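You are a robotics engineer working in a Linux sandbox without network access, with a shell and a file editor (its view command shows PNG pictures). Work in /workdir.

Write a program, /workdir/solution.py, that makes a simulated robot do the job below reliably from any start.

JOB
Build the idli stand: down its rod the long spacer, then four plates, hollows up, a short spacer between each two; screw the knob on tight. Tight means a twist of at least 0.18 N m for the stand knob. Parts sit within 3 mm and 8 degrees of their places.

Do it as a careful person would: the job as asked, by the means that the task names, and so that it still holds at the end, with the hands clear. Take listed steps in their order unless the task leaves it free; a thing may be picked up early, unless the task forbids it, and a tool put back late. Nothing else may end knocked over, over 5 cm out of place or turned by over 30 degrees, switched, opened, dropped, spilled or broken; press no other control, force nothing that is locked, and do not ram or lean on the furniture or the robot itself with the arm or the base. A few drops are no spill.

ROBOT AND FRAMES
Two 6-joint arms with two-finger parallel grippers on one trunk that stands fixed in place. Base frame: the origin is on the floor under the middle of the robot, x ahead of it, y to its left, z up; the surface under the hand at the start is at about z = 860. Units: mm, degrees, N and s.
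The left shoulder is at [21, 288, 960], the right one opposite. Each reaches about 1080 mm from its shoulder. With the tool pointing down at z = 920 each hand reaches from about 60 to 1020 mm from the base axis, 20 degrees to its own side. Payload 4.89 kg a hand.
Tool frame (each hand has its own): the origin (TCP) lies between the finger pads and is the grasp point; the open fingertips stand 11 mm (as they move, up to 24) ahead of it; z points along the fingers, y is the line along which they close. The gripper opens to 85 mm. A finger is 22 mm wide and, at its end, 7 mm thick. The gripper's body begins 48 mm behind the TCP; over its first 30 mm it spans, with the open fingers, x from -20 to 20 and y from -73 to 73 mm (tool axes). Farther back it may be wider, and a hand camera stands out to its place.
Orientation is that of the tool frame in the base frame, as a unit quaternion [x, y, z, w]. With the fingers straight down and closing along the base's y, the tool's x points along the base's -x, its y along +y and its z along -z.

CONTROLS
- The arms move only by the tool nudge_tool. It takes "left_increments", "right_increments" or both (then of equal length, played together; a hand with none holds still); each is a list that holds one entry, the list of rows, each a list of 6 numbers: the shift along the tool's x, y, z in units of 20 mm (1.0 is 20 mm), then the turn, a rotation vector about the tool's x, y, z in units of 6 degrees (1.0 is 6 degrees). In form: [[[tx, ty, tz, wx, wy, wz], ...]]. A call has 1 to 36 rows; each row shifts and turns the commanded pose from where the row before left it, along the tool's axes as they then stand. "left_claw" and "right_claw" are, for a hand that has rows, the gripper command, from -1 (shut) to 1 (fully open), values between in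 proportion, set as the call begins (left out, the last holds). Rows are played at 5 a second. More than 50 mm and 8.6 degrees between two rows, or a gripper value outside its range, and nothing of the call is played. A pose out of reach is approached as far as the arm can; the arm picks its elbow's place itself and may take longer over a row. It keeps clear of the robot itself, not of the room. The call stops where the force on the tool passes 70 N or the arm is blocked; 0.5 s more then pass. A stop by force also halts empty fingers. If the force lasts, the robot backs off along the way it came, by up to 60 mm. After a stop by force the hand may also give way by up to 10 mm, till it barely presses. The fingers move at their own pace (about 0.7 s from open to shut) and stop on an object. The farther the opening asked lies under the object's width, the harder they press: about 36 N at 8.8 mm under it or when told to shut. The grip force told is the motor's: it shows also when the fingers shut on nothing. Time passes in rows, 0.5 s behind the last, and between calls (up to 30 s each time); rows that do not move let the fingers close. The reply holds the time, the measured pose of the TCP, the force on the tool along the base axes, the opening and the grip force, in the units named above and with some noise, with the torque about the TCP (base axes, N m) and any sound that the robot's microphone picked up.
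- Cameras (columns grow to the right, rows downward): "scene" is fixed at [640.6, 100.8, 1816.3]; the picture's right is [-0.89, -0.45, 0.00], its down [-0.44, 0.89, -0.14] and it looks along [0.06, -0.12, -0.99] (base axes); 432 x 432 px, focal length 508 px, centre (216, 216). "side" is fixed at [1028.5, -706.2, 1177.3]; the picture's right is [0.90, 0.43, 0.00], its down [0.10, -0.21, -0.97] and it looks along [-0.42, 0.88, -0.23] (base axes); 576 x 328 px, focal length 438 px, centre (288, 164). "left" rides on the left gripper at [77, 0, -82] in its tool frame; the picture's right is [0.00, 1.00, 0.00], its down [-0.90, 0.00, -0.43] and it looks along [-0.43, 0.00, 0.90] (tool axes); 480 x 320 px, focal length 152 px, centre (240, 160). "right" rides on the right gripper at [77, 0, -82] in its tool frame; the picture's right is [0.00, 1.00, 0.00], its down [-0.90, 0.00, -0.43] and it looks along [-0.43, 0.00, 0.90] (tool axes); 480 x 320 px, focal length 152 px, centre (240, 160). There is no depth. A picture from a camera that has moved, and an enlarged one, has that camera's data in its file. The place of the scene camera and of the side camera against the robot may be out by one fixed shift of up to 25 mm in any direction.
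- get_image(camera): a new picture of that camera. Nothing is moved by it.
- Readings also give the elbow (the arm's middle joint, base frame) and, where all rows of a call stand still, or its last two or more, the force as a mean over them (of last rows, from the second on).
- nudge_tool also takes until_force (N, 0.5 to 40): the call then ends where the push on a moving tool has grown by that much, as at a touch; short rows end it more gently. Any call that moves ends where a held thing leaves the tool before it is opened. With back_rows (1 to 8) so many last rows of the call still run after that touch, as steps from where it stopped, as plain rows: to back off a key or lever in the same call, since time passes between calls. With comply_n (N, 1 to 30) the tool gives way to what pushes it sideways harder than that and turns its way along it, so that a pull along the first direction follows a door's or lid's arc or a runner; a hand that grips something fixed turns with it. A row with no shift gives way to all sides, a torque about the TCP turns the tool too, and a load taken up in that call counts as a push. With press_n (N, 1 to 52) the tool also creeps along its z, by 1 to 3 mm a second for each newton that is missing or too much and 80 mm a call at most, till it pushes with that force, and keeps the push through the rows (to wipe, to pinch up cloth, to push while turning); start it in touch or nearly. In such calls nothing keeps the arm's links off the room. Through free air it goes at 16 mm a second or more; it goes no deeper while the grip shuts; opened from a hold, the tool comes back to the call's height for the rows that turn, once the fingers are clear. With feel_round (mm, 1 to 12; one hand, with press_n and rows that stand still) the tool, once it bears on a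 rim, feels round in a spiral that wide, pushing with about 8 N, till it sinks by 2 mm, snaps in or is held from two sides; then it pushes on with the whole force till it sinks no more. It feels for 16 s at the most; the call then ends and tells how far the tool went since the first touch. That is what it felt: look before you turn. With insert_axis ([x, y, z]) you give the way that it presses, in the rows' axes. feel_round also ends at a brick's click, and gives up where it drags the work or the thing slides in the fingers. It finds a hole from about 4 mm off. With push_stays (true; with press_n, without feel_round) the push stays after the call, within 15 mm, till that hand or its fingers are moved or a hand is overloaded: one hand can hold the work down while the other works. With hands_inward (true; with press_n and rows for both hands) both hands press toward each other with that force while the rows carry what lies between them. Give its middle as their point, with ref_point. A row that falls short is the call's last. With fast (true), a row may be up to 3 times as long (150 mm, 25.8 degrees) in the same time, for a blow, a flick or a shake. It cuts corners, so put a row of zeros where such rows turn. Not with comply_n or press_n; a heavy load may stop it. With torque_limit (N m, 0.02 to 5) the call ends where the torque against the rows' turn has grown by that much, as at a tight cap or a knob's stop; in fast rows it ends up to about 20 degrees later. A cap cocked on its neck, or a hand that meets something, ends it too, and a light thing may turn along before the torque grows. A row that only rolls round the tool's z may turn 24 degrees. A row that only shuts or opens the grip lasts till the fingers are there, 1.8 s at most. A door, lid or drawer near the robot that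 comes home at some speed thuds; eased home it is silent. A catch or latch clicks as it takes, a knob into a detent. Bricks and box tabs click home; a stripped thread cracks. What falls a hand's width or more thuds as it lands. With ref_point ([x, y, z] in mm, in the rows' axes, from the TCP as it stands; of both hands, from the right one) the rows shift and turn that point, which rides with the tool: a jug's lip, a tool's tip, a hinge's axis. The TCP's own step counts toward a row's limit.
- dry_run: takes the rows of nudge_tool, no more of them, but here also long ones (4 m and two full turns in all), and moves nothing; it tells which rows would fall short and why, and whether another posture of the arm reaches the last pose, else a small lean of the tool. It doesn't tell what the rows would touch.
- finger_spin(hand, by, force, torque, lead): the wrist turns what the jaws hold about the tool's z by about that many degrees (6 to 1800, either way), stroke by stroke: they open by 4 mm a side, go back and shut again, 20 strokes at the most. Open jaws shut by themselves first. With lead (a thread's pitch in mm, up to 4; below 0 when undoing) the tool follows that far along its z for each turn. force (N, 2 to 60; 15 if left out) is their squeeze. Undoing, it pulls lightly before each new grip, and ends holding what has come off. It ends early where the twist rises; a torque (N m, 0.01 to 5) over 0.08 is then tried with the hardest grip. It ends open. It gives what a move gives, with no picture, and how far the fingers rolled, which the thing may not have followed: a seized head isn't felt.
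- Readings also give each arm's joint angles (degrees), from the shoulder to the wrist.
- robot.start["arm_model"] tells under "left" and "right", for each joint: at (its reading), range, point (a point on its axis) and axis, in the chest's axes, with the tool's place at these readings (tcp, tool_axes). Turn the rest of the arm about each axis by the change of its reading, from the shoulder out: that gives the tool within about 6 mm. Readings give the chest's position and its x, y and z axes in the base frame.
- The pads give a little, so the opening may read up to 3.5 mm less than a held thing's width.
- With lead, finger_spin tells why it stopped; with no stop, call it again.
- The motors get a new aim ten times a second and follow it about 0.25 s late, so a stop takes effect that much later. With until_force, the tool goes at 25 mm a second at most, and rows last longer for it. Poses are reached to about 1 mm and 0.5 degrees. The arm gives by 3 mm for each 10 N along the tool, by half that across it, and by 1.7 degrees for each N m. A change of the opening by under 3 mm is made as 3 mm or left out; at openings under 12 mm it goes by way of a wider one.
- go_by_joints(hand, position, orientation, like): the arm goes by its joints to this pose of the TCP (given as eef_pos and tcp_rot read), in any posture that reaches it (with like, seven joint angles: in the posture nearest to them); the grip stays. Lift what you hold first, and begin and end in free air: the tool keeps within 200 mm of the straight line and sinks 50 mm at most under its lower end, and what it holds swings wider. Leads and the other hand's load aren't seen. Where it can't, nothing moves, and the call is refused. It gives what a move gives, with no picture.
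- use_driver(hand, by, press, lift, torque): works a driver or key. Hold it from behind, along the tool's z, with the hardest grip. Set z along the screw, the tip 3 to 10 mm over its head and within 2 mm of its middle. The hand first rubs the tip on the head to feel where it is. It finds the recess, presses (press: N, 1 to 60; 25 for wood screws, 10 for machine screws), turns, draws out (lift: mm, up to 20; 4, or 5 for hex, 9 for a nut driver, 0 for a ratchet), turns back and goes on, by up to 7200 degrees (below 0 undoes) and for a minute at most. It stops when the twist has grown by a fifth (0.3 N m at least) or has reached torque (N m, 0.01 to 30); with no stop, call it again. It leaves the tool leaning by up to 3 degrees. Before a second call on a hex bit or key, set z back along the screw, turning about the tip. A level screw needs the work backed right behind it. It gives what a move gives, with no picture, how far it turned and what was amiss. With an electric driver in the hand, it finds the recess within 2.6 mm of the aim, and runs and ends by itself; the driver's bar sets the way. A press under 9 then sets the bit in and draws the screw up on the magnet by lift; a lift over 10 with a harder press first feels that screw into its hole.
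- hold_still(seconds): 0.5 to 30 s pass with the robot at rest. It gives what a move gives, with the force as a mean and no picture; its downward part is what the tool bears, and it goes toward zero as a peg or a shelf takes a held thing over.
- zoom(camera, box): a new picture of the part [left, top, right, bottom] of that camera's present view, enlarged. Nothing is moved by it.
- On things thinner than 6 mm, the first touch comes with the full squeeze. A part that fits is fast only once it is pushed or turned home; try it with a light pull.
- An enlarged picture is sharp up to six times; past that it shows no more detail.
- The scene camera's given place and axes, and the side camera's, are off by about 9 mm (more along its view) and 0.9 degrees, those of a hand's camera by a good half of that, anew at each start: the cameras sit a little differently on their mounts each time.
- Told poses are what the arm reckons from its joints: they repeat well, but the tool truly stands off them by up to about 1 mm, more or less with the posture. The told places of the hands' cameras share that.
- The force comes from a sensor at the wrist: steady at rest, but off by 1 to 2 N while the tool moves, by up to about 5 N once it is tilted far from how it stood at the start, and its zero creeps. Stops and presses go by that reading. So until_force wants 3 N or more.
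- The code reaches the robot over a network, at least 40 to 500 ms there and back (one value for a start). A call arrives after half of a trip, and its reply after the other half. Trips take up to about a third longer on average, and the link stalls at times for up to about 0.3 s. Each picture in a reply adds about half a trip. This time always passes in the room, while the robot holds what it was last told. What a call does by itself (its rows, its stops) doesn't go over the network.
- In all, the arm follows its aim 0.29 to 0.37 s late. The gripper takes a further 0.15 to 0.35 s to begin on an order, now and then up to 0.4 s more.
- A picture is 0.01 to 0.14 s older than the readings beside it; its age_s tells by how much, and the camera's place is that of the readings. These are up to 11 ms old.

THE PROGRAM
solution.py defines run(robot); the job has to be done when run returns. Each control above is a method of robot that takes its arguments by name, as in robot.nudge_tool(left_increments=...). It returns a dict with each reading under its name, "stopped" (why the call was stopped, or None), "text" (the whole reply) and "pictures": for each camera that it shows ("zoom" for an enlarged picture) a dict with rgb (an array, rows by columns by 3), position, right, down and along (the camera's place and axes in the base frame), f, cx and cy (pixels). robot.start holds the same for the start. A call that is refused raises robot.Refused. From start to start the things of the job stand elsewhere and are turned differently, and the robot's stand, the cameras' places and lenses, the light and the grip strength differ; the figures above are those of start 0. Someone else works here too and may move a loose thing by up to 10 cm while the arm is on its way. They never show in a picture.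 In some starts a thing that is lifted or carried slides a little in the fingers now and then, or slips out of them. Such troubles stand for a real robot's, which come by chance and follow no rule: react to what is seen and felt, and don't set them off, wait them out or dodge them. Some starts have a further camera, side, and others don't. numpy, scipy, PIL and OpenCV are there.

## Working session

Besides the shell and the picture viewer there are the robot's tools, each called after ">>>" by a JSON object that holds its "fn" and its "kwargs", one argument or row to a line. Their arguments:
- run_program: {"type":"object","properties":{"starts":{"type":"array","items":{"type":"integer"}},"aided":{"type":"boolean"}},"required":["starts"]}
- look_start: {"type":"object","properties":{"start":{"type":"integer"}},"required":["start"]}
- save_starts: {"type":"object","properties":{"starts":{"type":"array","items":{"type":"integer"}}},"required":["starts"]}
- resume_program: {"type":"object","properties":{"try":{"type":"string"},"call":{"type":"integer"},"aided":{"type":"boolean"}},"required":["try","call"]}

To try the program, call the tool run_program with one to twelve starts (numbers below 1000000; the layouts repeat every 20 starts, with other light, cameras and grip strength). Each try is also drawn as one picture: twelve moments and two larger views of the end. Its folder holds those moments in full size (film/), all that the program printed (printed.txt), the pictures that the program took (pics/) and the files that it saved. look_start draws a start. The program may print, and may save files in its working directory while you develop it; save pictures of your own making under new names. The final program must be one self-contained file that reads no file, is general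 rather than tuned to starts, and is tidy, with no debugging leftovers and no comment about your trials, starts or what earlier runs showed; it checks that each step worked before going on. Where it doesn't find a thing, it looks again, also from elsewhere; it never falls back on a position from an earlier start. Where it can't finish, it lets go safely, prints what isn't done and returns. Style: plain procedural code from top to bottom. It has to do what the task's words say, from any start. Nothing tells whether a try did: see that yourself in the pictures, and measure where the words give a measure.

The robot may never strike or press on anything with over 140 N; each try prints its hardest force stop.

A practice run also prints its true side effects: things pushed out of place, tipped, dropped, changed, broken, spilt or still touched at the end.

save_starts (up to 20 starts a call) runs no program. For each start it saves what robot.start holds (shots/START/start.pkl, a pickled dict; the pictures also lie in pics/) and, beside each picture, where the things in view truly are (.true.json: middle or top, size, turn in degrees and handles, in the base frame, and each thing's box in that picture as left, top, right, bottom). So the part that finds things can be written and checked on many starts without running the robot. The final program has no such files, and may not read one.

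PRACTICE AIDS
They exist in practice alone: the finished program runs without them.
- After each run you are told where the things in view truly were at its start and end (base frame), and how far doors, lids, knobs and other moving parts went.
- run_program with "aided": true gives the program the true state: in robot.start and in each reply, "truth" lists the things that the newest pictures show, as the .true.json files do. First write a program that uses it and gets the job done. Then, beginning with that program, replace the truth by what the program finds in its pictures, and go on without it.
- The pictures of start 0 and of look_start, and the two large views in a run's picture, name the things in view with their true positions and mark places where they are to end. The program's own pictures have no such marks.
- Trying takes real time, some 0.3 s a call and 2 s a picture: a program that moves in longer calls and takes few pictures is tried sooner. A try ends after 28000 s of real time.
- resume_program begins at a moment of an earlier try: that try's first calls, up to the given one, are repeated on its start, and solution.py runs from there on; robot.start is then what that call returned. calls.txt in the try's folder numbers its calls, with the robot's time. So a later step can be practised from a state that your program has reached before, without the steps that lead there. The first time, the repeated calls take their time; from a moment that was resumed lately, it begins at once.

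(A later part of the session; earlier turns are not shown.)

```bash
cd /workdir && wc -l src/* && cut -c1-190 runs/014_start5/log.txt | head -150
```

```text
  267 src/a_base.py
  160 src/b_map.py
  135 src/c_fit.py
  125 src/d_find.py
  169 src/e_plan.py
  263 src/f_act.py
    6 src/head.txt
 1125 total
   6    12 - trace_board (pic,pic) = True (array([677.1, 159.9]), array([150.5, 222.1])) 
   6    12 > survey  [0 0]
  21    30   - calibrate left = None [-0.1, 1.56, 5.06, 0.11, 0.16, 0.41] 860.51 
  36    49   - calibrate right = None [0.94, 1.42, -2.28, -0.31, -0.25, -0.24] 860.16 
  36    49   - trace_board [..] = True (array([673.1, 199.9]), array([260., 148.])) 
  36    49   - trace_front [..] = None 242.0703125 
  43    61   - fit_near rod = rod@[ 599.8  200.2 1020.7] lean0.0 fit0.69 (err[-0.2  0.2 -0.5] T0)  
  43    61   > inspect  [601.1 375.9 883.3] plate
  49    69     - fit_near plate = plate@[599.9 374.9 882. ] lean0.1 fit1.78 (err[-0.1 -0.1  2. ] T0)  
  49    69     - enlist plate@[599.9 374.9 880.3] lean0.0 fit1.78 (err[-0.1 -0.1  0.3] T0) = True  
  49    69   < inspect = True  
  49    69   > inspect  [ 597.1 -248.1  883.3] plate
  56    78     - fit_near plate = plate@[ 599.1 -235.1  874. ] lean1.2 fit0.29 (err[-168.9 -246.1   -6. ] T0)  
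  56    78     - enlist plate@[ 599.1 -235.1  874. ] lean1.2 fit0.29 (err[-168.9 -246.1   -6. ] T0) = False  
  56    78   < inspect = False  
  56    78   > inspect  [747.1 199.9 883.3] plate
  63    93     - fit_near plate = plate@[750.4 200.  880.7] lean0.4 fit1.63 (err[0.4 0.  0.7] T0)  
  63    93     - enlist plate@[750.4 200.  880.3] lean0.0 fit1.63 (err[0.4 0.  0.3] T0) = True  
  63    93   < inspect = True  
  63    93   > inspect  [763.1  13.9 883.3] plate
  71   112     - fit_near plate = plate@[768.1  10.7 881. ] lean0.3 fit1.66 (err[ 0.1 -0.3  1. ] T0)  
  71   112     - enlist plate@[768.1  10.7 880.3] lean0.0 fit1.66 (err[ 0.1 -0.3  0.3] T0) = True  
  71   112   < inspect = True  
  71   112   > inspect  [751.1 403.9 883.3] plate
  77   125     - fit_near plate = plate@[760.1 409.6 881.2] lean0.1 fit1.74 (err[ 0.1 -0.4  1.2] T0)  
  77   125     - enlist plate@[760.1 409.6 880.3] lean0.0 fit1.74 (err[ 0.1 -0.4  0.3] T0) = True  
  77   125   < inspect = True  
  77   125   > inspect  [565.1 109.9 894.3] None
  85   142     - fit_loose long spacer = long spacer@[564.9 109.7 885.5] lean1.0 fit0.58 (err[-60.1  -0.3   4.5] T0)  
  85   142     - fit_loose short spacer = short spacer@[564.9 109.6 874.9] lean2.1 fit1.24 (err[-0.1 -0.4 -0.1] T0)  
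  85   142     - fit_loose knob = knob@[560.8 112.7 873.6] lean158.6 fit0.33 (err[-65.2 169.7  -8.4] T0)  
  85   142     - enlist short spacer@[564.9 109.6 875.3] lean0.0 fit1.24 (err[-0.1 -0.4  0.3] T0) = True  
  85   142   < inspect = True  
  85   142   > inspect  [565.1  49.9 894.3] None
  91   152     - fit_loose long spacer = long spacer@[564.8  49.9 881.5] lean1.0 fit0.67 (err[-60.2 -60.1   0.5] T0)  
  91   152     - fit_loose short spacer = short spacer@[564.5  49.6 874.9] lean2.4 fit1.34 (err[-0.5 -0.4 -0.1] T0)  
  91   152     - fit_loose knob = knob@[560.7  46.  876.2] lean154.0 fit0.39 (err[-65.3 103.   -5.8] T0)  
  91   152     - enlist short spacer@[564.5  49.6 875.3] lean0.0 fit1.34 (err[-0.5 -0.4  0.3] T0) = True  
  91   152   < inspect = True  
  91   152   > inspect  [583.1  -0.1 894.3] None
  98   164     - fit_loose long spacer = long spacer@[582.6   0.6 873.5] lean0.3 fit0.71 (err[ -42.4 -109.4   -7.5] T0)  
  98   164     - fit_loose short spacer = short spacer@[582.6   0.9 874. ] lean3.1 fit1.29 (err[ 0.6 -0.1 -1. ] T0)  
  98   164     - fit_loose knob = knob@[583.5   1.1 877.1] lean172.9 fit0.28 (err[-42.5  58.1  -4.9] T0)  
  98   164     - enlist short spacer@[582.6   0.9 875.3] lean0.0 fit1.29 (err[ 0.6 -0.1  0.3] T0) = True  
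  98   164   < inspect = True  
  98   164   > inspect  [625.1 109.9 894.3] None
 105   176     - fit_loose long spacer = long spacer@[625.  109.2 880.2] lean1.8 fit1.22 (err[-0.  -0.8 -0.8] T0)  
 105   176     - fit_loose short spacer = short spacer@[624.8 109.6 886.1] lean2.5 fit1.15 (err[59.8 -0.4 11.1] T0)  
 105   176     - fit_loose knob = knob@[625.9 111.6 879.5] lean172.6 fit0.44 (err[ -0.1 168.6  -2.5] T0)  
 105   176     - enlist long spacer@[625.  109.2 881.3] lean0.0 fit1.22 (err[-0.  -0.8  0.3] T0) = True  
 105   176   < inspect = True  
 105   176   > inspect  [627.1 -60.1 894.3] None
 112   188     - fit_loose long spacer = long spacer@[625.4 -53.9 881.2] lean91.4 fit0.47 (err[   0.4 -163.9    0.2] T0)  
 112   188     - fit_loose short spacer = short spacer@[623.1 -47.2 875. ] lean91.4 fit0.50 (err[ 41.1 -48.2  -0. ] T0)  
 112   188     - fit_loose knob = knob@[626.8 -56.6 879.9] lean2.9 fit1.18 (err[ 0.8  0.4 -2.1] T0)  
 112   188     - enlist knob@[626.8 -56.6 882.3] lean0.0 fit1.18 (err[0.8 0.4 0.3] T0) = True  
 112   188   < inspect = True  3s
 112   188   - map_clutter [..] = None 884 
 112   188 < survey = None  11s
 112   188 - plan_threading long spacer@[625.  109.2 881.3] lean0.0 fit1.22 (err[-0.  -0.8  0.3] T0) = (right,[630.7  99.2 905.4 120.   50. ],[594.  190.2 917.4  60.   50. ])  
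 112   188 > thread  long spacer@[625.  109.2 881.3] lean0.0 fit1.22 (err[-0.  -0.8  0.3] T0) right [630.7  99.2 905.4 120.   50. ] [594.  190.2 917.4  60.   50. ]
 112   188   > pick_up  right long spacer@[625.  109.2 881.3] lean0.0 fit1.22 (err[-0.  -0.8  0.3] T0) [630.7  99.2 905.4 120.   50. ]
 115   203     - feel [630.7  99.2 940.4 120.   50. ] = 0.17 at[630.6  99.5 941.2] F[-2.   0.6 -1.2] Tz-0.19 op41.2 
 116   203     - fit_near long spacer = long spacer@[625.7 109.8 881.3] lean0.0 fit1.40 (err[ 0.7 -0.2  0.3] T0)  
 119   209     - feel [631.4  99.8 905.4 120.   50. ] = 0.09 at[631.8 100.  905.6] F[-1.9  0.3 -1.3] Tz-0.20 op29.3 
 121   214   < pick_up = [631.5  99.8 905.4 120.   50. ]  
 125   219   - fit_near rod = rod@[ 600.9  199.6 1021.1] lean0.0 fit0.76 (err[ 0.9 -0.4 -0.1] T0)  
 125   219   > in_hand right long spacer [-11.   -0.1  24.3]
 126   219     - fit_near long spacer = long spacer@[ 596.4  123.  1054.8] lean0.0 fit1.37 (err[ 1.4  1.  -5.2] T1)  
 126   219   < in_hand = None  
 126   219   > set_down  right long spacer [631.5  99.8 905.4 120.   50. ]
 129   231     - feel [631.5  99.8 897.4 120.   50. ] = 8.29 at[631.1 100.7 905.7] F[-2.5  0.2 -0.5] Tz-0.20 op14.8 
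 132   237   < set_down = None  
 132   237   > track_down  long spacer [625.7 109.8 881.3]
 132   237     > inspect  [625.7 109.8 881.3] long spacer
 139   249       - fit_loose long spacer = long spacer@[624.8 110.1 880.6] lean1.4 fit1.36 (err[-0.2 -0.9 -0.4] T0)  
 139   249       - fit_loose short spacer = short spacer@[624.8 109.9 886.1] lean1.6 fit1.17 (err[59.8 -0.1 11.1] T0)  
 139   249       - fit_loose knob = knob@[625.1 109.7 879.2] lean179.3 fit0.46 (err[ -0.9 166.7  -2.8] T0)  
 139   249       - enlist long spacer@[624.8 110.1 881.3] lean0.0 fit1.36 (err[-0.2 -0.9  0.3] T0) = True  
 139   249     < inspect = True  
 139   249   < track_down = None  
 139   249 < thread = False  
 139   249 - plan_threading long spacer@[624.8 110.1 881.3] lean0.0 fit1.36 (err[-0.2 -0.9  0.3] T0) = (right,[630.5 100.1 905.4 120.   50. ],[594.  190.2 917.4  60.   50. ])  
 139   249 > thread  long spacer@[624.8 110.1 881.3] lean0.0 fit1.36 (err[-0.2 -0.9  0.3] T0) right [630.5 100.1 905.4 120.   50. ] [594.  190.2 917.4  60.   50. ]
 139   249   > pick_up  right long spacer@[624.8 110.1 881.3] lean0.0 fit1.36 (err[-0.2 -0.9  0.3] T0) [630.5 100.1 905.4 120.   50. ]
 143   266     - feel [630.5 100.1 940.4 120.   50. ] = 0.32 at[629.8 101.1 941.4] F[-2.1  0.8 -1.3] Tz-0.18 op40.9 
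 144   266     - fit_near long spacer = long spacer@[625.5 110.5 881.3] lean0.0 fit1.42 (err[ 0.5 -0.5  0.3] T0)  
 147   272     - feel [631.2 100.5 905.4 120.   50. ] = 0.19 at[631.1 101.  906.2] F[-1.9  0.  -1.2] Tz-0.21 op28.7 
 149   277   < pick_up = [631.2 100.6 905.5 120.   50. ]  
 153   282   - fit_near rod = rod@[ 600.6  200.2 1019.7] lean0.0 fit0.77 (err[ 0.6  0.2 -1.5] T0)  
 153   282   > in_hand right long spacer [-11.2  -0.   24.3]
 154   282     - fit_near long spacer = long spacer@[ 594.4  121.5 1061.7] lean0.0 fit1.38 (err[ 0.4 -0.5  1.7] T1)  
 154   282   < in_hand = [-21.5   0.4  32.1]  
 157   293   - feel [594.8 191.1 912.4  60.   50. ] = 5.90 at[594.6 191.2 918.3] F[-0.9  0.3 -0.3] Tz-0.14 op14.8 
 157   293   - lower_on_rod 917.40 = 0.90 at[594.6 191.2 918.3] F[-0.9  0.3 -0.3] Tz-0.14 op14.8 
 159   298   - feel [575.6 157.9 950.4  60.   50. ] = 0.10 at[575.6 157.7 950. ] F[-1.4  0.4 -1.3] Tz-0.19 op28.7 
 159   298   > is_seated  long spacer
 168   313     - fit_near long spacer = long spacer@[599.6 200.8 892.9] lean0.0 fit0.71 (err[-0.4 -0.2 -0.1] T0)  
 168   313   < is_seated = True  
 168   313 < thread = True  
 168   313 - plan_threading plate@[750.4 200.  880.3] lean0.0 fit1.63 (err[0.4 0.  0.3] T0) = (left,[745.7 208.2 906.3 -60.   45. ],[595.9 208.3 936.3 -60.   45. ])  
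 168   313 > thread  plate@[750.4 200.  880.3] lean0.0 fit1.63 (err[0.4 0.  0.3] T0) left [745.7 208.2 906.3 -60.   45. ] [595.9 208.3 936.3 -60.   45. ]
 168   313   > pick_up  left plate@[750.4 200.  880.3] lean0.0 fit1.63 (err[0.4 0.  0.3] T0) [745.7 208.2 906.3 -60.   45. ]
 171   325     - feel [745.7 208.2 941.3 -60.   45. ] = 0.16 at[745.  208.6 941.5] F[-0.3  1.4  0.2] Tz-0.01 op43.2 
 172   325     - fit_near hub = hub@[749.7 200.3 880.3] lean0.0 fit1.42 (err[-0.3  0.3  0.3] T0)  
 175   331     - feel [745.  208.5 906.3 -60.   45. ] = 0.11 at[744.6 208.4 906.7] F[-0.5  1.  -0.1] Tz0.01 op31.3 
 177   337   < pick_up = [744.9 208.5 906.4 -60.   45. ]  
 181   343   - fit_near rod = rod@[ 599.2  201.7 1022.3] lean0.0 fit1.05 (err[-0.8  0.7  1.1] T0)  
 181   343   > in_hand left plate [-11.7  -0.1  25.1]
 182   343     - fit_near hub = hub@[ 504.5  294.4 1058.4] lean0.0 fit1.48 (err[-0.5  0.4  0.4] T0)  
 183   343   < in_hand = [-14.    0.   27.3]  
 186   354   - feel [594.6 209.8 930.6 -60.   45. ] = 5.93 at[595.3 209.5 936.5] F[-0.1  1.1 -0.3] Tz-0.02 op16.8 
 186   354   - lower_on_rod 935.58 = 0.92 at[595.3 209.5 936.5] F[-0.1  1.1 -0.3] Tz-0.02 op16.8 
 188   359   - feel [577.  240.4 971.9 -60.   45. ] = 0.14 at[577.2 239.7 972.1] F[ 0.2  1.  -0.6] Tz-0.05 op30.7 
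 188   359   > is_seated  plate
 195   368     - fit_near hub = hub@[599.8 200.7 909.9] lean0.0 fit0.88 (err[-0.2 -0.3 -0.1] T0)  
 195   368   < is_seated = True  
 195   368 < thread = True  
 195   368 - plan_threading short spacer@[564.9 109.6 875.3] lean0.0 fit1.24 (err[-0.1 -0.4  0.3] T0) = (right,[560.2 101.4 894.8  60.   45. ],[594.5 193.6 948.8  60.   45. ])  
 195   368 > thread  short spacer@[564.9 109.6 875.3] lean0.0 fit1.24 (err[-0.1 -0.4  0.3] T0) right [560.2 101.4 894.8  60.   45. ] [594.5 193.6 948.8  60.   45. ]
 195   368   > pick_up  right short spacer@[564.9 109.6 875.3] lean0.0 fit1.24 (err[-0.1 -0.4  0.3] T0) [560.2 101.4 894.8  60.   45. ]
 200   386     - feel [560.2 101.4 929.8  60.   45. ] = 0.37 at[560.6 101.7 931.6] F[-1.4  0.1 -0.2] Tz-0.13 op40.9 
 201   386     - fit_near short spacer = short spacer@[565.5 109.7 875.3] lean0.0 fit1.36 (err[ 0.5 -0.3  0.3] T0)  
 204   392     - feel [560.8 101.6 894.8  60.   45. ] = 0.14 at[560.9 101.6 895.5] F[-1.6  0.1 -0.8] Tz-0.15 op28.7 
 206   398   < pick_up = [560.8 101.6 894.9  60.   45. ]  
 210   402   - fit_near rod = rod@[ 599.9  199.7 1022.3] lean0.0 fit0.79 (err[-0.1 -1.3  1.1] T0)  
 210   402   > in_hand right short spacer [-7.2 -0.  20.5]
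 211   402     - fit_near short spacer = short spacer@[ 595.8  124.2 1061.3] lean0.0 fit1.43 (err[ 0.8  0.2 -4.7] T0)  
 211   402   < in_hand = None  
 211   402   > set_down  right short spacer [560.8 101.6 894.9  60.   45. ]
 214   414     - feel [560.8 101.6 886.9  60.   45. ] = 8.36 at[561.  101.9 895.3] F[-1.5  0.1 -0.4] Tz-0.15 op14.8 
 217   419   < set_down = None  
 217   419   > track_down  short spacer [565.5 109.7 875.3]
 217   419     > inspect  [565.5 109.7 875.3] short spacer
 224   433       - fit_loose long spacer = long spacer@[568.2 116.5 884.1] lean75.6 fit0.66 (err[-31.8 -84.5  -8.9] T0)  
 224   433       - fit_loose short spacer = short spacer@[565.6 110.3 874.9] lean2.3 fit1.25 (err[-0.4 -0.7 -0.1] T0)  
 224   433       - fit_loose knob = knob@[575.3 113.9 881.6] lean74.1 fit0.43 (err[-50.7 170.9  -0.4] T0)  
 224   433       - enlist short spacer@[565.6 110.3 875.3] lean0.0 fit1.25 (err[-0.4 -0.7  0.3] T0) = True  
 224   433     < inspect = True  
 224   433   < track_down = None  
 224   433 < thread = False  
 224   433 - plan_threading short spacer@[565.6 110.3 875.3] lean0.0 fit1.25 (err[-0.4 -0.7  0.3] T0) = (right,[560.9 102.2 894.8  60.   45. ],[594.5 193.6 948.8  60.   45. ])  
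 224   433 > thread  short spacer@[565.6 110.3 875.3] lean0.0 fit1.25 (err[-0.4 -0.7  0.3] T0) right [560.9 102.2 894.8  60.   45. ] [594.5 193.6 948.8  60.   45. ]
 224   433   > pick_up  right short spacer@[565.6 110.3 875.3] lean0.0 fit1.25 (err[-0.4 -0.7  0.3] T0) [560.9 102.2 894.8  60.   45. ]
 228   454     - feel [560.9 102.2 929.8  60.   45. ] = 0.33 at[561.  101.8 931.4] F[-1.6  0.5 -0.5] Tz-0.17 op40.9 
 229   454     - fit_near short spacer = short spacer@[565.9 110.3 875.3] lean0.0 fit1.35 (err[-0.1 -0.7  0.3] T0)  
 232   460     - feel [561.2 102.2 894.8  60.   45. ] = 0.18 at[561.8 101.9 895.4] F[-1.6  0.8 -0.6] Tz-0.19 op28.7 
 234   466   < pick_up = [561.3 102.1 894.9  60.   45. ]  
 238   470   - fit_near rod = rod@[ 601.1  200.9 1019.1] lean0.0 fit0.80 (err[ 1.1 -0.1 -2.1] T0)  
 238   470   > in_hand right short spacer [-7.2 -0.1 20.5]
```

```bash
cd /workdir && cat build.sh && wc -l src/* dev.py && cat src/head.txt src/a_base.py src/b_map.py
```

```text
cat src/head.txt src/[a-z]_*.py > final.py; cat final.py dev.py > solution.py; python3 -m pyflakes final.py 2>/dev/null; python3 -c "exec(open('solution.py').read())"; wc -l final.py
  267 src/a_base.py
  160 src/b_map.py
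  135 src/c_fit.py
  125 src/d_find.py
  169 src/e_plan.py
  263 src/f_act.py
    6 src/head.txt
   60 dev.py
 1185 total
"""Builds the idli stand: long spacer, four plates with short spacers between them, and the knob screwed on tight.

The hand cameras are calibrated on the counter's speckles and survey it. Each part is found by fitting its edges,
set upright if it isn't, taken, checked in the hand, and lowered down the rod by touch. A part that has moved or
slipped is looked for again.
"""
from functools import lru_cache
from itertools import product
from types import SimpleNamespace

import cv2
import numpy as np
from scipy import ndimage
from scipy.optimize import least_squares
from scipy.spatial.transform import Rotation

# Lengths are in mm, angles in degrees, forces in N.
UP = np.array([0.0, 0.0, 1.0])
COUNTER = 860.0  # rough height of the counter; the cameras measure it
BOARD = 8.0  # thickness of the parts board
FOOT, ROD = 12.0, 153.5  # heights of the foot's top and of the rod's tip over the stand's underside
TRAVEL = 225.0  # height of the TCP over the counter at which a hand clears the rod
CARRY = 15.0  # step per row with a part in the hand
TIGHT = 0.25  # N m, with a margin over the 0.18 asked

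ORDER = ["long spacer"] + ["plate", "short spacer"] * 3 + ["plate", "knob"]
SMALL = ("long spacer", "short spacer", "knob")
# half: half the height; radius: the largest; width: where it is gripped; mouth: the bore's lower end, from the middle;
# shape: what the camera sees of it in the hand; grip, tilt: the lowest finger corner, from the middle, and the tool's lean
SIZES = {
    "long spacer": SimpleNamespace(half=13, radius=8, width=16, mouth=-13, shape="long spacer", grip=0, tilt=50),
    "short spacer": SimpleNamespace(half=7, radius=8, width=16, mouth=-7, shape="short spacer", grip=-5.5, tilt=45),
    "plate": SimpleNamespace(half=12, radius=69, width=18, mouth=-4, shape="hub", grip=1, tilt=45),
    "knob": SimpleNamespace(half=14, radius=14.5, width=29, mouth=-14, shape="knob"),
}


class GiveUp(Exception):
    """A step can't be finished."""


# ---------------------------------------------------------------- arms
# A pose is [x, y, z, heading, tilt]: the fingers lean by tilt from straight down toward heading.
# With a positive tilt the hand camera rides on top. Headings aren't wrapped: they stand for the wrist's winding.

def direction(heading, tilt=90.0):
    """Unit vector that leans by tilt from straight up toward heading."""
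    heading, tilt = np.radians([heading, tilt])
    return np.array([np.sin(tilt) * np.cos(heading), np.sin(tilt) * np.sin(heading), np.cos(tilt)])


def tool_axes(heading, tilt):
    return np.column_stack([direction(heading, 90 - tilt), direction(heading - 90), direction(heading, 180 - tilt)])


def pose_with(point, at, heading, tilt):
    """The pose that brings a point of the tool frame to a place."""
    return np.r_[at - tool_axes(heading, tilt) @ point, heading, tilt]


def shifted(pose, shift):
    return pose + np.r_[shift, 0, 0]


def make_arm(robot, name):
    start = robot.start
    side = -1 if name == "left" else 1
    arm = SimpleNamespace(robot=robot, name=name, side=side, reply=start, lens=np.zeros(6), counter=None, load=None)
    arm.base = np.array(start["chest position"]) + start["arm_model"][name]["point"][0]
    place, arm.axes = measured(arm)
    heading = np.degrees(np.arctan2(arm.axes[1, 0], arm.axes[0, 0]))
    arm.pose = np.r_[place, side * (side * heading % 360), 0.0]
    arm.rest = np.r_[arm.base + [340, -30 * side, 240], 90.0 * side, 0.0]
    camera = start["pictures"][name]
    arm.mount = dict(camera, position=arm.axes.T @ (camera["position"] - place),
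                     **{key: arm.axes.T @ camera[key] for key in ("right", "down", "along")})
    return arm


def reading(arm, key):
    return np.array(arm.reply[f"{arm.name}_{key}"], float)


def measured(arm):
    return reading(arm, "eef_pos"), Rotation.from_quat(reading(arm, "tcp_rot")).as_matrix()


def wrist_of(arm, pose):
    """Middles of the wrist's links at a pose, or None where the joints don't reach it."""
    axes = tool_axes(*pose[3:])
    wrist = pose[:3] - 242 * axes[:, 2]
    away = wrist - arm.base
    if np.hypot(*away[:2]) < 220:
        return None
    swing = np.degrees(np.arctan2(away[1], away[0]) - arm.side * np.arcsin(134 / np.hypot(*away[:2])))
    outward = direction(swing - 90 * arm.side)
    link = -arm.side * np.cross(axes[:, 2], outward)
    link /= np.linalg.norm(link)
    roll = arm.side * np.degrees(np.arctan2(np.cross(-link, axes[:, 0]) @ axes[:, 2], -link @ axes[:, 0]))
    wound = 180 - arm.side * (pose[3] - swing)
    span = np.linalg.norm(wrist - 100 * link - arm.base + 134 * outward)
    if not 220 < span < 806 or abs(roll) > 165 or abs(roll - wound) > 90 or abs(axes[:, 2] @ outward) > 0.9:
        return None
    return np.array([wrist - 50 * link] + [wrist - 100 * link + step * outward for step in (0, 65, 130)])


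def between(start, end, step=40.0, turn=8.0):
    """Evenly spaced poses that lead from one pose to another."""
    gap = end - start
    count = int(np.ceil(max(np.linalg.norm(gap[:3]) / step, np.hypot(*gap[3:]) / turn, 1)))
    return start + np.outer(np.arange(1, count + 1) / count, gap)


def play(arm, rows, **options):
    arm.reply = arm.robot.nudge_tool(**{f"{arm.name}_increments": [np.asarray(rows, float).tolist()]}, **options)
    return arm.reply["stopped"]


def move(arm, goal, step=40.0, turn=8.0, **options):
    """Goes straight to a pose. Returns why the arm stopped early, or None."""
    poses = between(arm.pose, goal, step, turn)
    for first in range(0, len(poses), 35):
        start, rows = arm.pose, []
        for pose in poses[first:first + 35]:
            axes = tool_axes(*pose[3:])
            twist = Rotation.from_matrix(arm.axes.T @ axes).as_rotvec(degrees=True)
            rows.append(np.r_[arm.axes.T @ (pose - arm.pose)[:3] / 20, twist / 6])
            arm.pose, arm.axes = pose, axes
        stopped = play(arm, rows + [np.zeros(6)], **options)
        place, axes = measured(arm)
        way = arm.pose - start
        if stopped:
            swing = Rotation.from_matrix(tool_axes(*start[3:]).T @ axes).magnitude()
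            if np.linalg.norm(way[:3]) > np.hypot(*way[3:]):
                share = (place - start[:3]) @ way[:3] / (way[:3] @ way[:3])
            else:
                share = np.degrees(swing) / max(np.hypot(*way[3:]), 1)
            arm.pose = start + np.clip(share, 0, 1) * way
            arm.axes = tool_axes(*arm.pose[3:])
        # Each pose is reached with some scatter, so the commanded pose is followed through a filter.
        error = place - arm.pose[:3]
        twist = Rotation.from_matrix(arm.axes.T @ axes).as_rotvec()
        arm.pose = shifted(arm.pose, error * (1.0 if np.linalg.norm(error) > 2 else 0.2))
        arm.axes = arm.axes @ Rotation.from_rotvec(twist * (1.0 if np.linalg.norm(twist) > 0.03 else 0.2)).as_matrix()
        if stopped:
            return stopped
    return None


def set_jaws(arm, opening):
    """Opens or shuts the fingers and returns the opening that they reach."""
    play(arm, np.zeros((6, 6)), **{f"{arm.name}_claw": opening / 42.5 - 1})
    return float(reading(arm, "opening"))


def overhead(job, pose):
    """A pose, raised to travel height if it is lower."""
    return np.r_[pose[:2], max(pose[2], job.counter + TRAVEL), pose[3:]]


def fly(job, arm, goal, step=40.0):
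    """Takes a hand up, over everything and down to a pose."""
    start, end = overhead(job, arm.pose), overhead(job, goal)
    route = [start, end, goal]
    if any(wrist_of(arm, pose) is None for pose in between(start, end)):
        route[1:1] = [np.r_[arm.rest[:3], pose[3], 0] for pose in (start, end)]
    for pose in route:
        if np.abs(pose - arm.pose).max() > 1.5 and move(arm, pose, step):
            return


def travel(job, arm, goal, step=40.0):
    """Flies a hand to a pose, with the other arm out of the way."""
    for other in job.arms:
        if other is not arm and np.linalg.norm((other.pose - other.rest)[:3]) > 30:
            fly(job, other, other.rest)
    fly(job, arm, goal, step)


# ---------------------------------------------------------------- pictures

def with_lens(picture, lens):
    """A picture's camera data, put right by a small shift (mm) and turn (degrees) in its own axes."""
    axes = Rotation.from_matrix(np.column_stack([picture[key] for key in ("right", "down", "along")]))
    right, down, along = (axes * Rotation.from_rotvec(lens[3:6], degrees=True)).as_matrix().T
    return dict(picture, position=picture["position"] + axes.apply(lens[:3]), right=right, down=down, along=along)


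def project(picture, points):
    offset = points - picture["position"]
    scale = picture["f"] / np.maximum(offset @ picture["along"], 1)
    return np.stack([picture["cx"] + scale * (offset @ picture["right"]),
                     picture["cy"] + scale * (offset @ picture["down"])], -1)


def on_level(picture, pixels, z):
    """Where the rays through some pixels meet a level plane."""
    slopes = (pixels - [picture["cx"], picture["cy"]]) / picture["f"]
    rays = picture["along"] + slopes @ np.array([picture["right"], picture["down"]])
    return picture["position"] + rays * (z - picture["position"][2]) / rays[..., 2:]


def sample(image, pixels):
    """An image's values at rows and columns of pixel places; zero outside of it."""
    return cv2.remap(image, (pixels - 0.5).astype(np.float32), None, cv2.INTER_LINEAR)


def take(arm, box=None):
    """A picture of a hand's camera, whole or enlarged, placed by the hand's own reading."""
    if box is None:
        picture = arm.robot.get_image(camera=arm.name)["pictures"][arm.name]
    else:
        picture = arm.robot.zoom(camera=arm.name, box=[int(edge) for edge in box])["pictures"]["zoom"]
    offset = sum(picture[key] * (arm.mount[key] @ arm.mount["position"]) for key in ("right", "down", "along"))
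    return with_lens(dict(picture, position=reading(arm, "eef_pos") + offset), arm.lens)


def close_up(arm, point, height):
    """An enlarged picture that spans at least so many mm around a point."""
    place, axes = measured(arm)
    camera = with_lens(arm.mount, arm.lens)
    point = axes.T @ (point - place)
    size = np.array(camera["rgb"].shape[1::-1])
    share = height * camera["f"] / ((point - camera["position"]) @ camera["along"]) / size[1]
    half = size * np.clip(share, 1 / 6, 2 / 3) / 2
    middle = np.clip(project(camera, point), half, size - half)
    return take(arm, np.r_[middle - half, middle + half])


def viewing_pose(job, arm, target, heading, tilt):
    """The pose at travel height whose camera sees a target clear of the fingers."""
    forward = tool_axes(heading, tilt)[:, 2]
    pose = pose_with(arm.mount["position"], target, heading, tilt)
    return shifted(pose, forward * (job.counter + TRAVEL - pose[2]) / forward[2])


def overlook(job, arm, target, heading, tilt):
    """A whole picture of a target's surroundings, from as near to the viewing pose as the arm gets."""
    handy = np.r_[arm.base[0] + 450, arm.base[1], job.counter + TRAVEL, 90 * arm.side, 0]
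    poses = between(viewing_pose(job, arm, target, heading, tilt), handy, 10, 3)
    travel(job, arm, next(pose for pose in poses if wrist_of(arm, pose) is not None))
    return take(arm)


def look_round(job, target, height):
    """Close-ups of a target from three directions that the stand leaves open."""
    options = []
    for arm in job.arms:
        for heading, tilt in product(arm.side * np.arange(40, 360, 20), (35, 20, 0)):
            pose = viewing_pose(job, arm, target, heading, tilt)
            sight = -tool_axes(heading, tilt)[:, 2]
            ray = target + np.outer(np.arange(0, 200, 10), sight)
            hidden = job.rod is not None and np.hypot(*(target - job.rod)[:2]) > 70 and np.any(
                (np.hypot(*(ray - job.rod)[:, :2].T) < 80) & (ray[:, 2] < job.top))
            if wrist_of(arm, pose) is not None and not hidden:
                options.append((arm, pose, sight))
    nearest = min(job.arms, key=lambda arm: np.linalg.norm(target - arm.base))
    chosen = []

    def worth(option):
        arm, pose, sight = option
        apart = min([np.linalg.norm(sight - other[2]) for other in chosen] + [0.6])
        return apart + 0.2 * (arm is nearest) + pose[4] / 300 - abs(pose[3] - 60 * arm.side) / 1500

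    for _ in range(min(3, len(options))):
        chosen.append(max(options, key=worth))
    pictures = []
    for arm, pose, _ in sorted(chosen, key=lambda option: (option[0].side, abs(option[1][3] - option[0].pose[3]))):
        travel(job, arm, pose)
        pictures.append(close_up(arm, target, height))
    return pictures


# ---------------------------------------------------------------- the counter

def blur(image, sigma):
    return cv2.GaussianBlur(image, (0, 0), sigma)


def log_colours(picture):
    return np.log(picture["rgb"].astype(np.float32) + 8)


def blueness(picture):
    """Close to 1 where a picture shows the blue board, else close to 0."""
    colours = blur(log_colours(picture), 0.6)
    return np.clip((colours[..., 2] - colours[..., 0] - 0.25) / 0.2, 0, 1)


def level_grid(job, step, z):
    x, y = np.meshgrid(np.arange(-560, 280, step), np.arange(-540, 540, step))
    return np.stack([job.middle[0] + x, job.middle[1] + y, np.full(x.shape, z)], -1)


def grain(picture, grid):
    """The fine pattern that a picture shows on a level grid; zero on the board and out of view."""
    pixels = project(picture, grid)
    step = grid[0, 1, 0] - grid[0, 0, 0]
    seen = (sample(1 - blueness(picture), pixels) > 0.9) & ((pixels[..., 1] - picture["cy"]) / picture["f"] < 0.75)
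    grey = sample(log_colours(picture).mean(2), pixels) * seen
    fine, coarse = (blur(grey, mm / step) / (blur(np.float32(seen), mm / step) + 1e-6) for mm in (1.3, 5))
    return (fine - coarse) * seen


def tie_points(job, pictures, reach):
    """Pixels of the same speckles of the counter in each two pictures."""
    grid = level_grid(job, 1.5, job.counter)
    grains = [grain(picture, grid) for picture in pictures]
    half, wide = 11, 11 + reach
    ties = []
    for i, j in zip(*np.triu_indices(len(pictures), 1)):
        pairs = []
        for row in range(wide, grid.shape[0] - wide, 20):
            for column in range(wide, grid.shape[1] - wide, 20):
                patch = grains[i][row - half:row + half + 1, column - half:column + half + 1]
                field = grains[j][row - wide:row + wide + 1, column - wide:column + wide + 1]
                if not (patch.all() and field.all()):
                    continue
                fit = cv2.matchTemplate(field, patch, cv2.TM_CCOEFF_NORMED)
                v, u = np.unravel_index(fit.argmax(), fit.shape)
                if fit[v, u] > 0.8 and 0 < min(u, v) and max(u, v) < 2 * reach:
                    shift = [at - reach + (c - a) / (4 * b - 2 * a - 2 * c + 1e-9)
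                             for at, (a, b, c) in ((u, fit[v, u - 1:u + 2]), (v, fit[v - 1:v + 2, u]))]
                    pairs.append([grid[row, column], grid[row, column] + 1.5 * np.r_[shift, 0]])
        if len(pairs) > 4:
            here, there = np.swapaxes(pairs, 0, 1)
            ties.append((i, j, project(pictures[i], here), project(pictures[j], there)))
    return ties


def calibrate(job, arm, pictures):
    """Finds how a hand's camera sits on its mount, and the counter's height, from the counter's speckles."""
    def misfit(guess):
        placed = [with_lens(picture, guess) for picture in pictures]
        return np.concatenate([(on_level(placed[i], here, guess[6]) - on_level(placed[j], there, guess[6])).ravel()
                               for i, j, here, there in ties])

    guess = np.r_[np.zeros(6), job.counter]
    for reach, loss in ((12, "soft_l1"), (3, "cauchy")):
        ties = tie_points(job, [with_lens(picture, guess) for picture in pictures], reach)
        if len(ties) < 3:
            raise GiveUp(f"the {arm.name} camera could not be calibrated")
        guess = least_squares(misfit, guess, loss=loss, f_scale=0.3).x
    arm.lens, arm.counter = guess[:6], guess[6]


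def mark_bare(job, pictures):
    """Notes in each picture where it shows bare board, or bare counter: speckles that two more pictures share."""
    grid = level_grid(job, 2.0, job.counter)
    grains = [grain(picture, grid) for picture in pictures]
    powers = [blur(pattern ** 2, 2.2) for pattern in grains]
    for picture, pattern, power in zip(pictures, grains, powers):
        likeness = np.sort([2 * blur(pattern * other, 2.2) / (power + strength + 2e-4)
                            for other, strength in zip(grains, powers) if other is not pattern], 0)[-2]
        rows, columns = np.indices(picture["rgb"].shape[:2]) + 0.5
        places = on_level(picture, np.dstack([columns, rows]), job.counter)
        counter = sample(np.clip((likeness - 0.6) / 0.25, 0, 1), (places - grid[0, 0])[..., :2] / 2 + 0.5)
        bare = np.maximum(counter, blueness(picture))
        picture["bare"] = np.dstack([bare, np.maximum(bare, rows < picture["cy"] + 0.05 * picture["f"])])


def see_through(pictures, points):
    """How many pictures see bare surface behind some points, and how many have them in view."""
    return np.moveaxis(sum(sample(picture["bare"], project(picture, points)) for picture in pictures), -1, 0)


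def trace_board(job, pictures):
    """Finds the blue board's outline in some pictures. Returns whether it is there."""
    grid = level_grid(job, 2.0, job.counter + BOARD)
    votes = sum(sample(blueness(picture), project(picture, grid)) for picture in pictures)
    patches, count = ndimage.label(ndimage.binary_opening(votes > max(0.7, 0.2 * len(pictures)), iterations=2))
    areas = np.bincount(patches.ravel())[1:] * 4
    if count == 0 or areas.max() < 30000:
        return False
    outline = cv2.minAreaRect(np.float32(grid[patches == areas.argmax() + 1][:, :2]))
    job.board = SimpleNamespace(middle=np.array(outline[0]), half=np.array(outline[1]) / 2,
                                axes=np.array([direction(outline[2])[:2], direction(outline[2] + 90)[:2]]))
    return True


def off_board(job, points):
    """How far points lie outside the board's outline; below zero inside."""
    return (np.abs((points[..., :2] - job.board.middle) @ job.board.axes.T) - job.board.half).max(-1)


def floor_at(job, points, margin=0.0):
    return job.counter + BOARD * (off_board(job, points) < margin)


def find_board(job):
    for x, y in ((700, 100), (700, 400), (450, 200), (900, 200)):
        pictures = [overlook(job, arm, np.array([x, -y * arm.side, job.counter]), 60 * arm.side, 30) for arm in job.arms]
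        job.middle = np.array([x + 150.0, 0.0])
        if trace_board(job, pictures):
            job.middle = job.board.middle
            return
    raise GiveUp("the parts board was not found")


def round_patches(job, pictures, heights, inner, outer):
    """Places where something hides the surface out to the inner radius and not from the outer one on, clearest first."""
    radii = 2 * np.hypot(*np.mgrid[-45:46, -45:46])
    core, rim = np.float32(radii <= inner), np.float32((radii >= outer) & (radii <= outer + 7))
    scores = []
    for height in heights:
        grid = level_grid(job, 2.0, height)
        bare, seen = see_through(pictures, grid)
        scores.append(cv2.filter2D((seen - bare) / (seen + 0.3), -1, core / core.sum() - rim / rim.sum()))
    score = blur(np.max(scores, 0), 1.5)
    peaks = (score == ndimage.maximum_filter(score, int(outer))) & (score > 0.25) & (grid[..., 0] > job.front - 5)
    return grid[peaks][np.argsort(-score[peaks])]


def trace_front(job, pictures):
    """Finds the counter's front edge."""
    grid = level_grid(job, 5.0, job.counter)
    bare_share = (see_through(pictures, grid)[0] > 2).mean(0)
    job.front = grid[0, np.argmax(bare_share > 0.2), 0]


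def map_clutter(job, pictures):
    """Columns (x, y, radius, top) that enclose all that isn't a known part, as far as the pictures bound it."""
    cells = level_grid(job, 12.0, job.counter)
    blocked = cells[..., 0] > job.front + 40
    for middle, radius in [(part.middle, reach_of(part)) for part in job.parts] + [(job.rod, 69)]:
        blocked &= np.hypot(*(cells - middle).T[:2]).T > radius + 12
    tops = cells[..., 2].copy()
    for height in range(12, 220, 10):
        blocked &= see_through(pictures, cells + height * UP)[0] < 1.2
        tops[blocked] = job.counter + height + 5
    job.clutter = np.dstack([cells[..., :2], np.full(tops.shape, 10.0), tops])[tops > job.counter]
```

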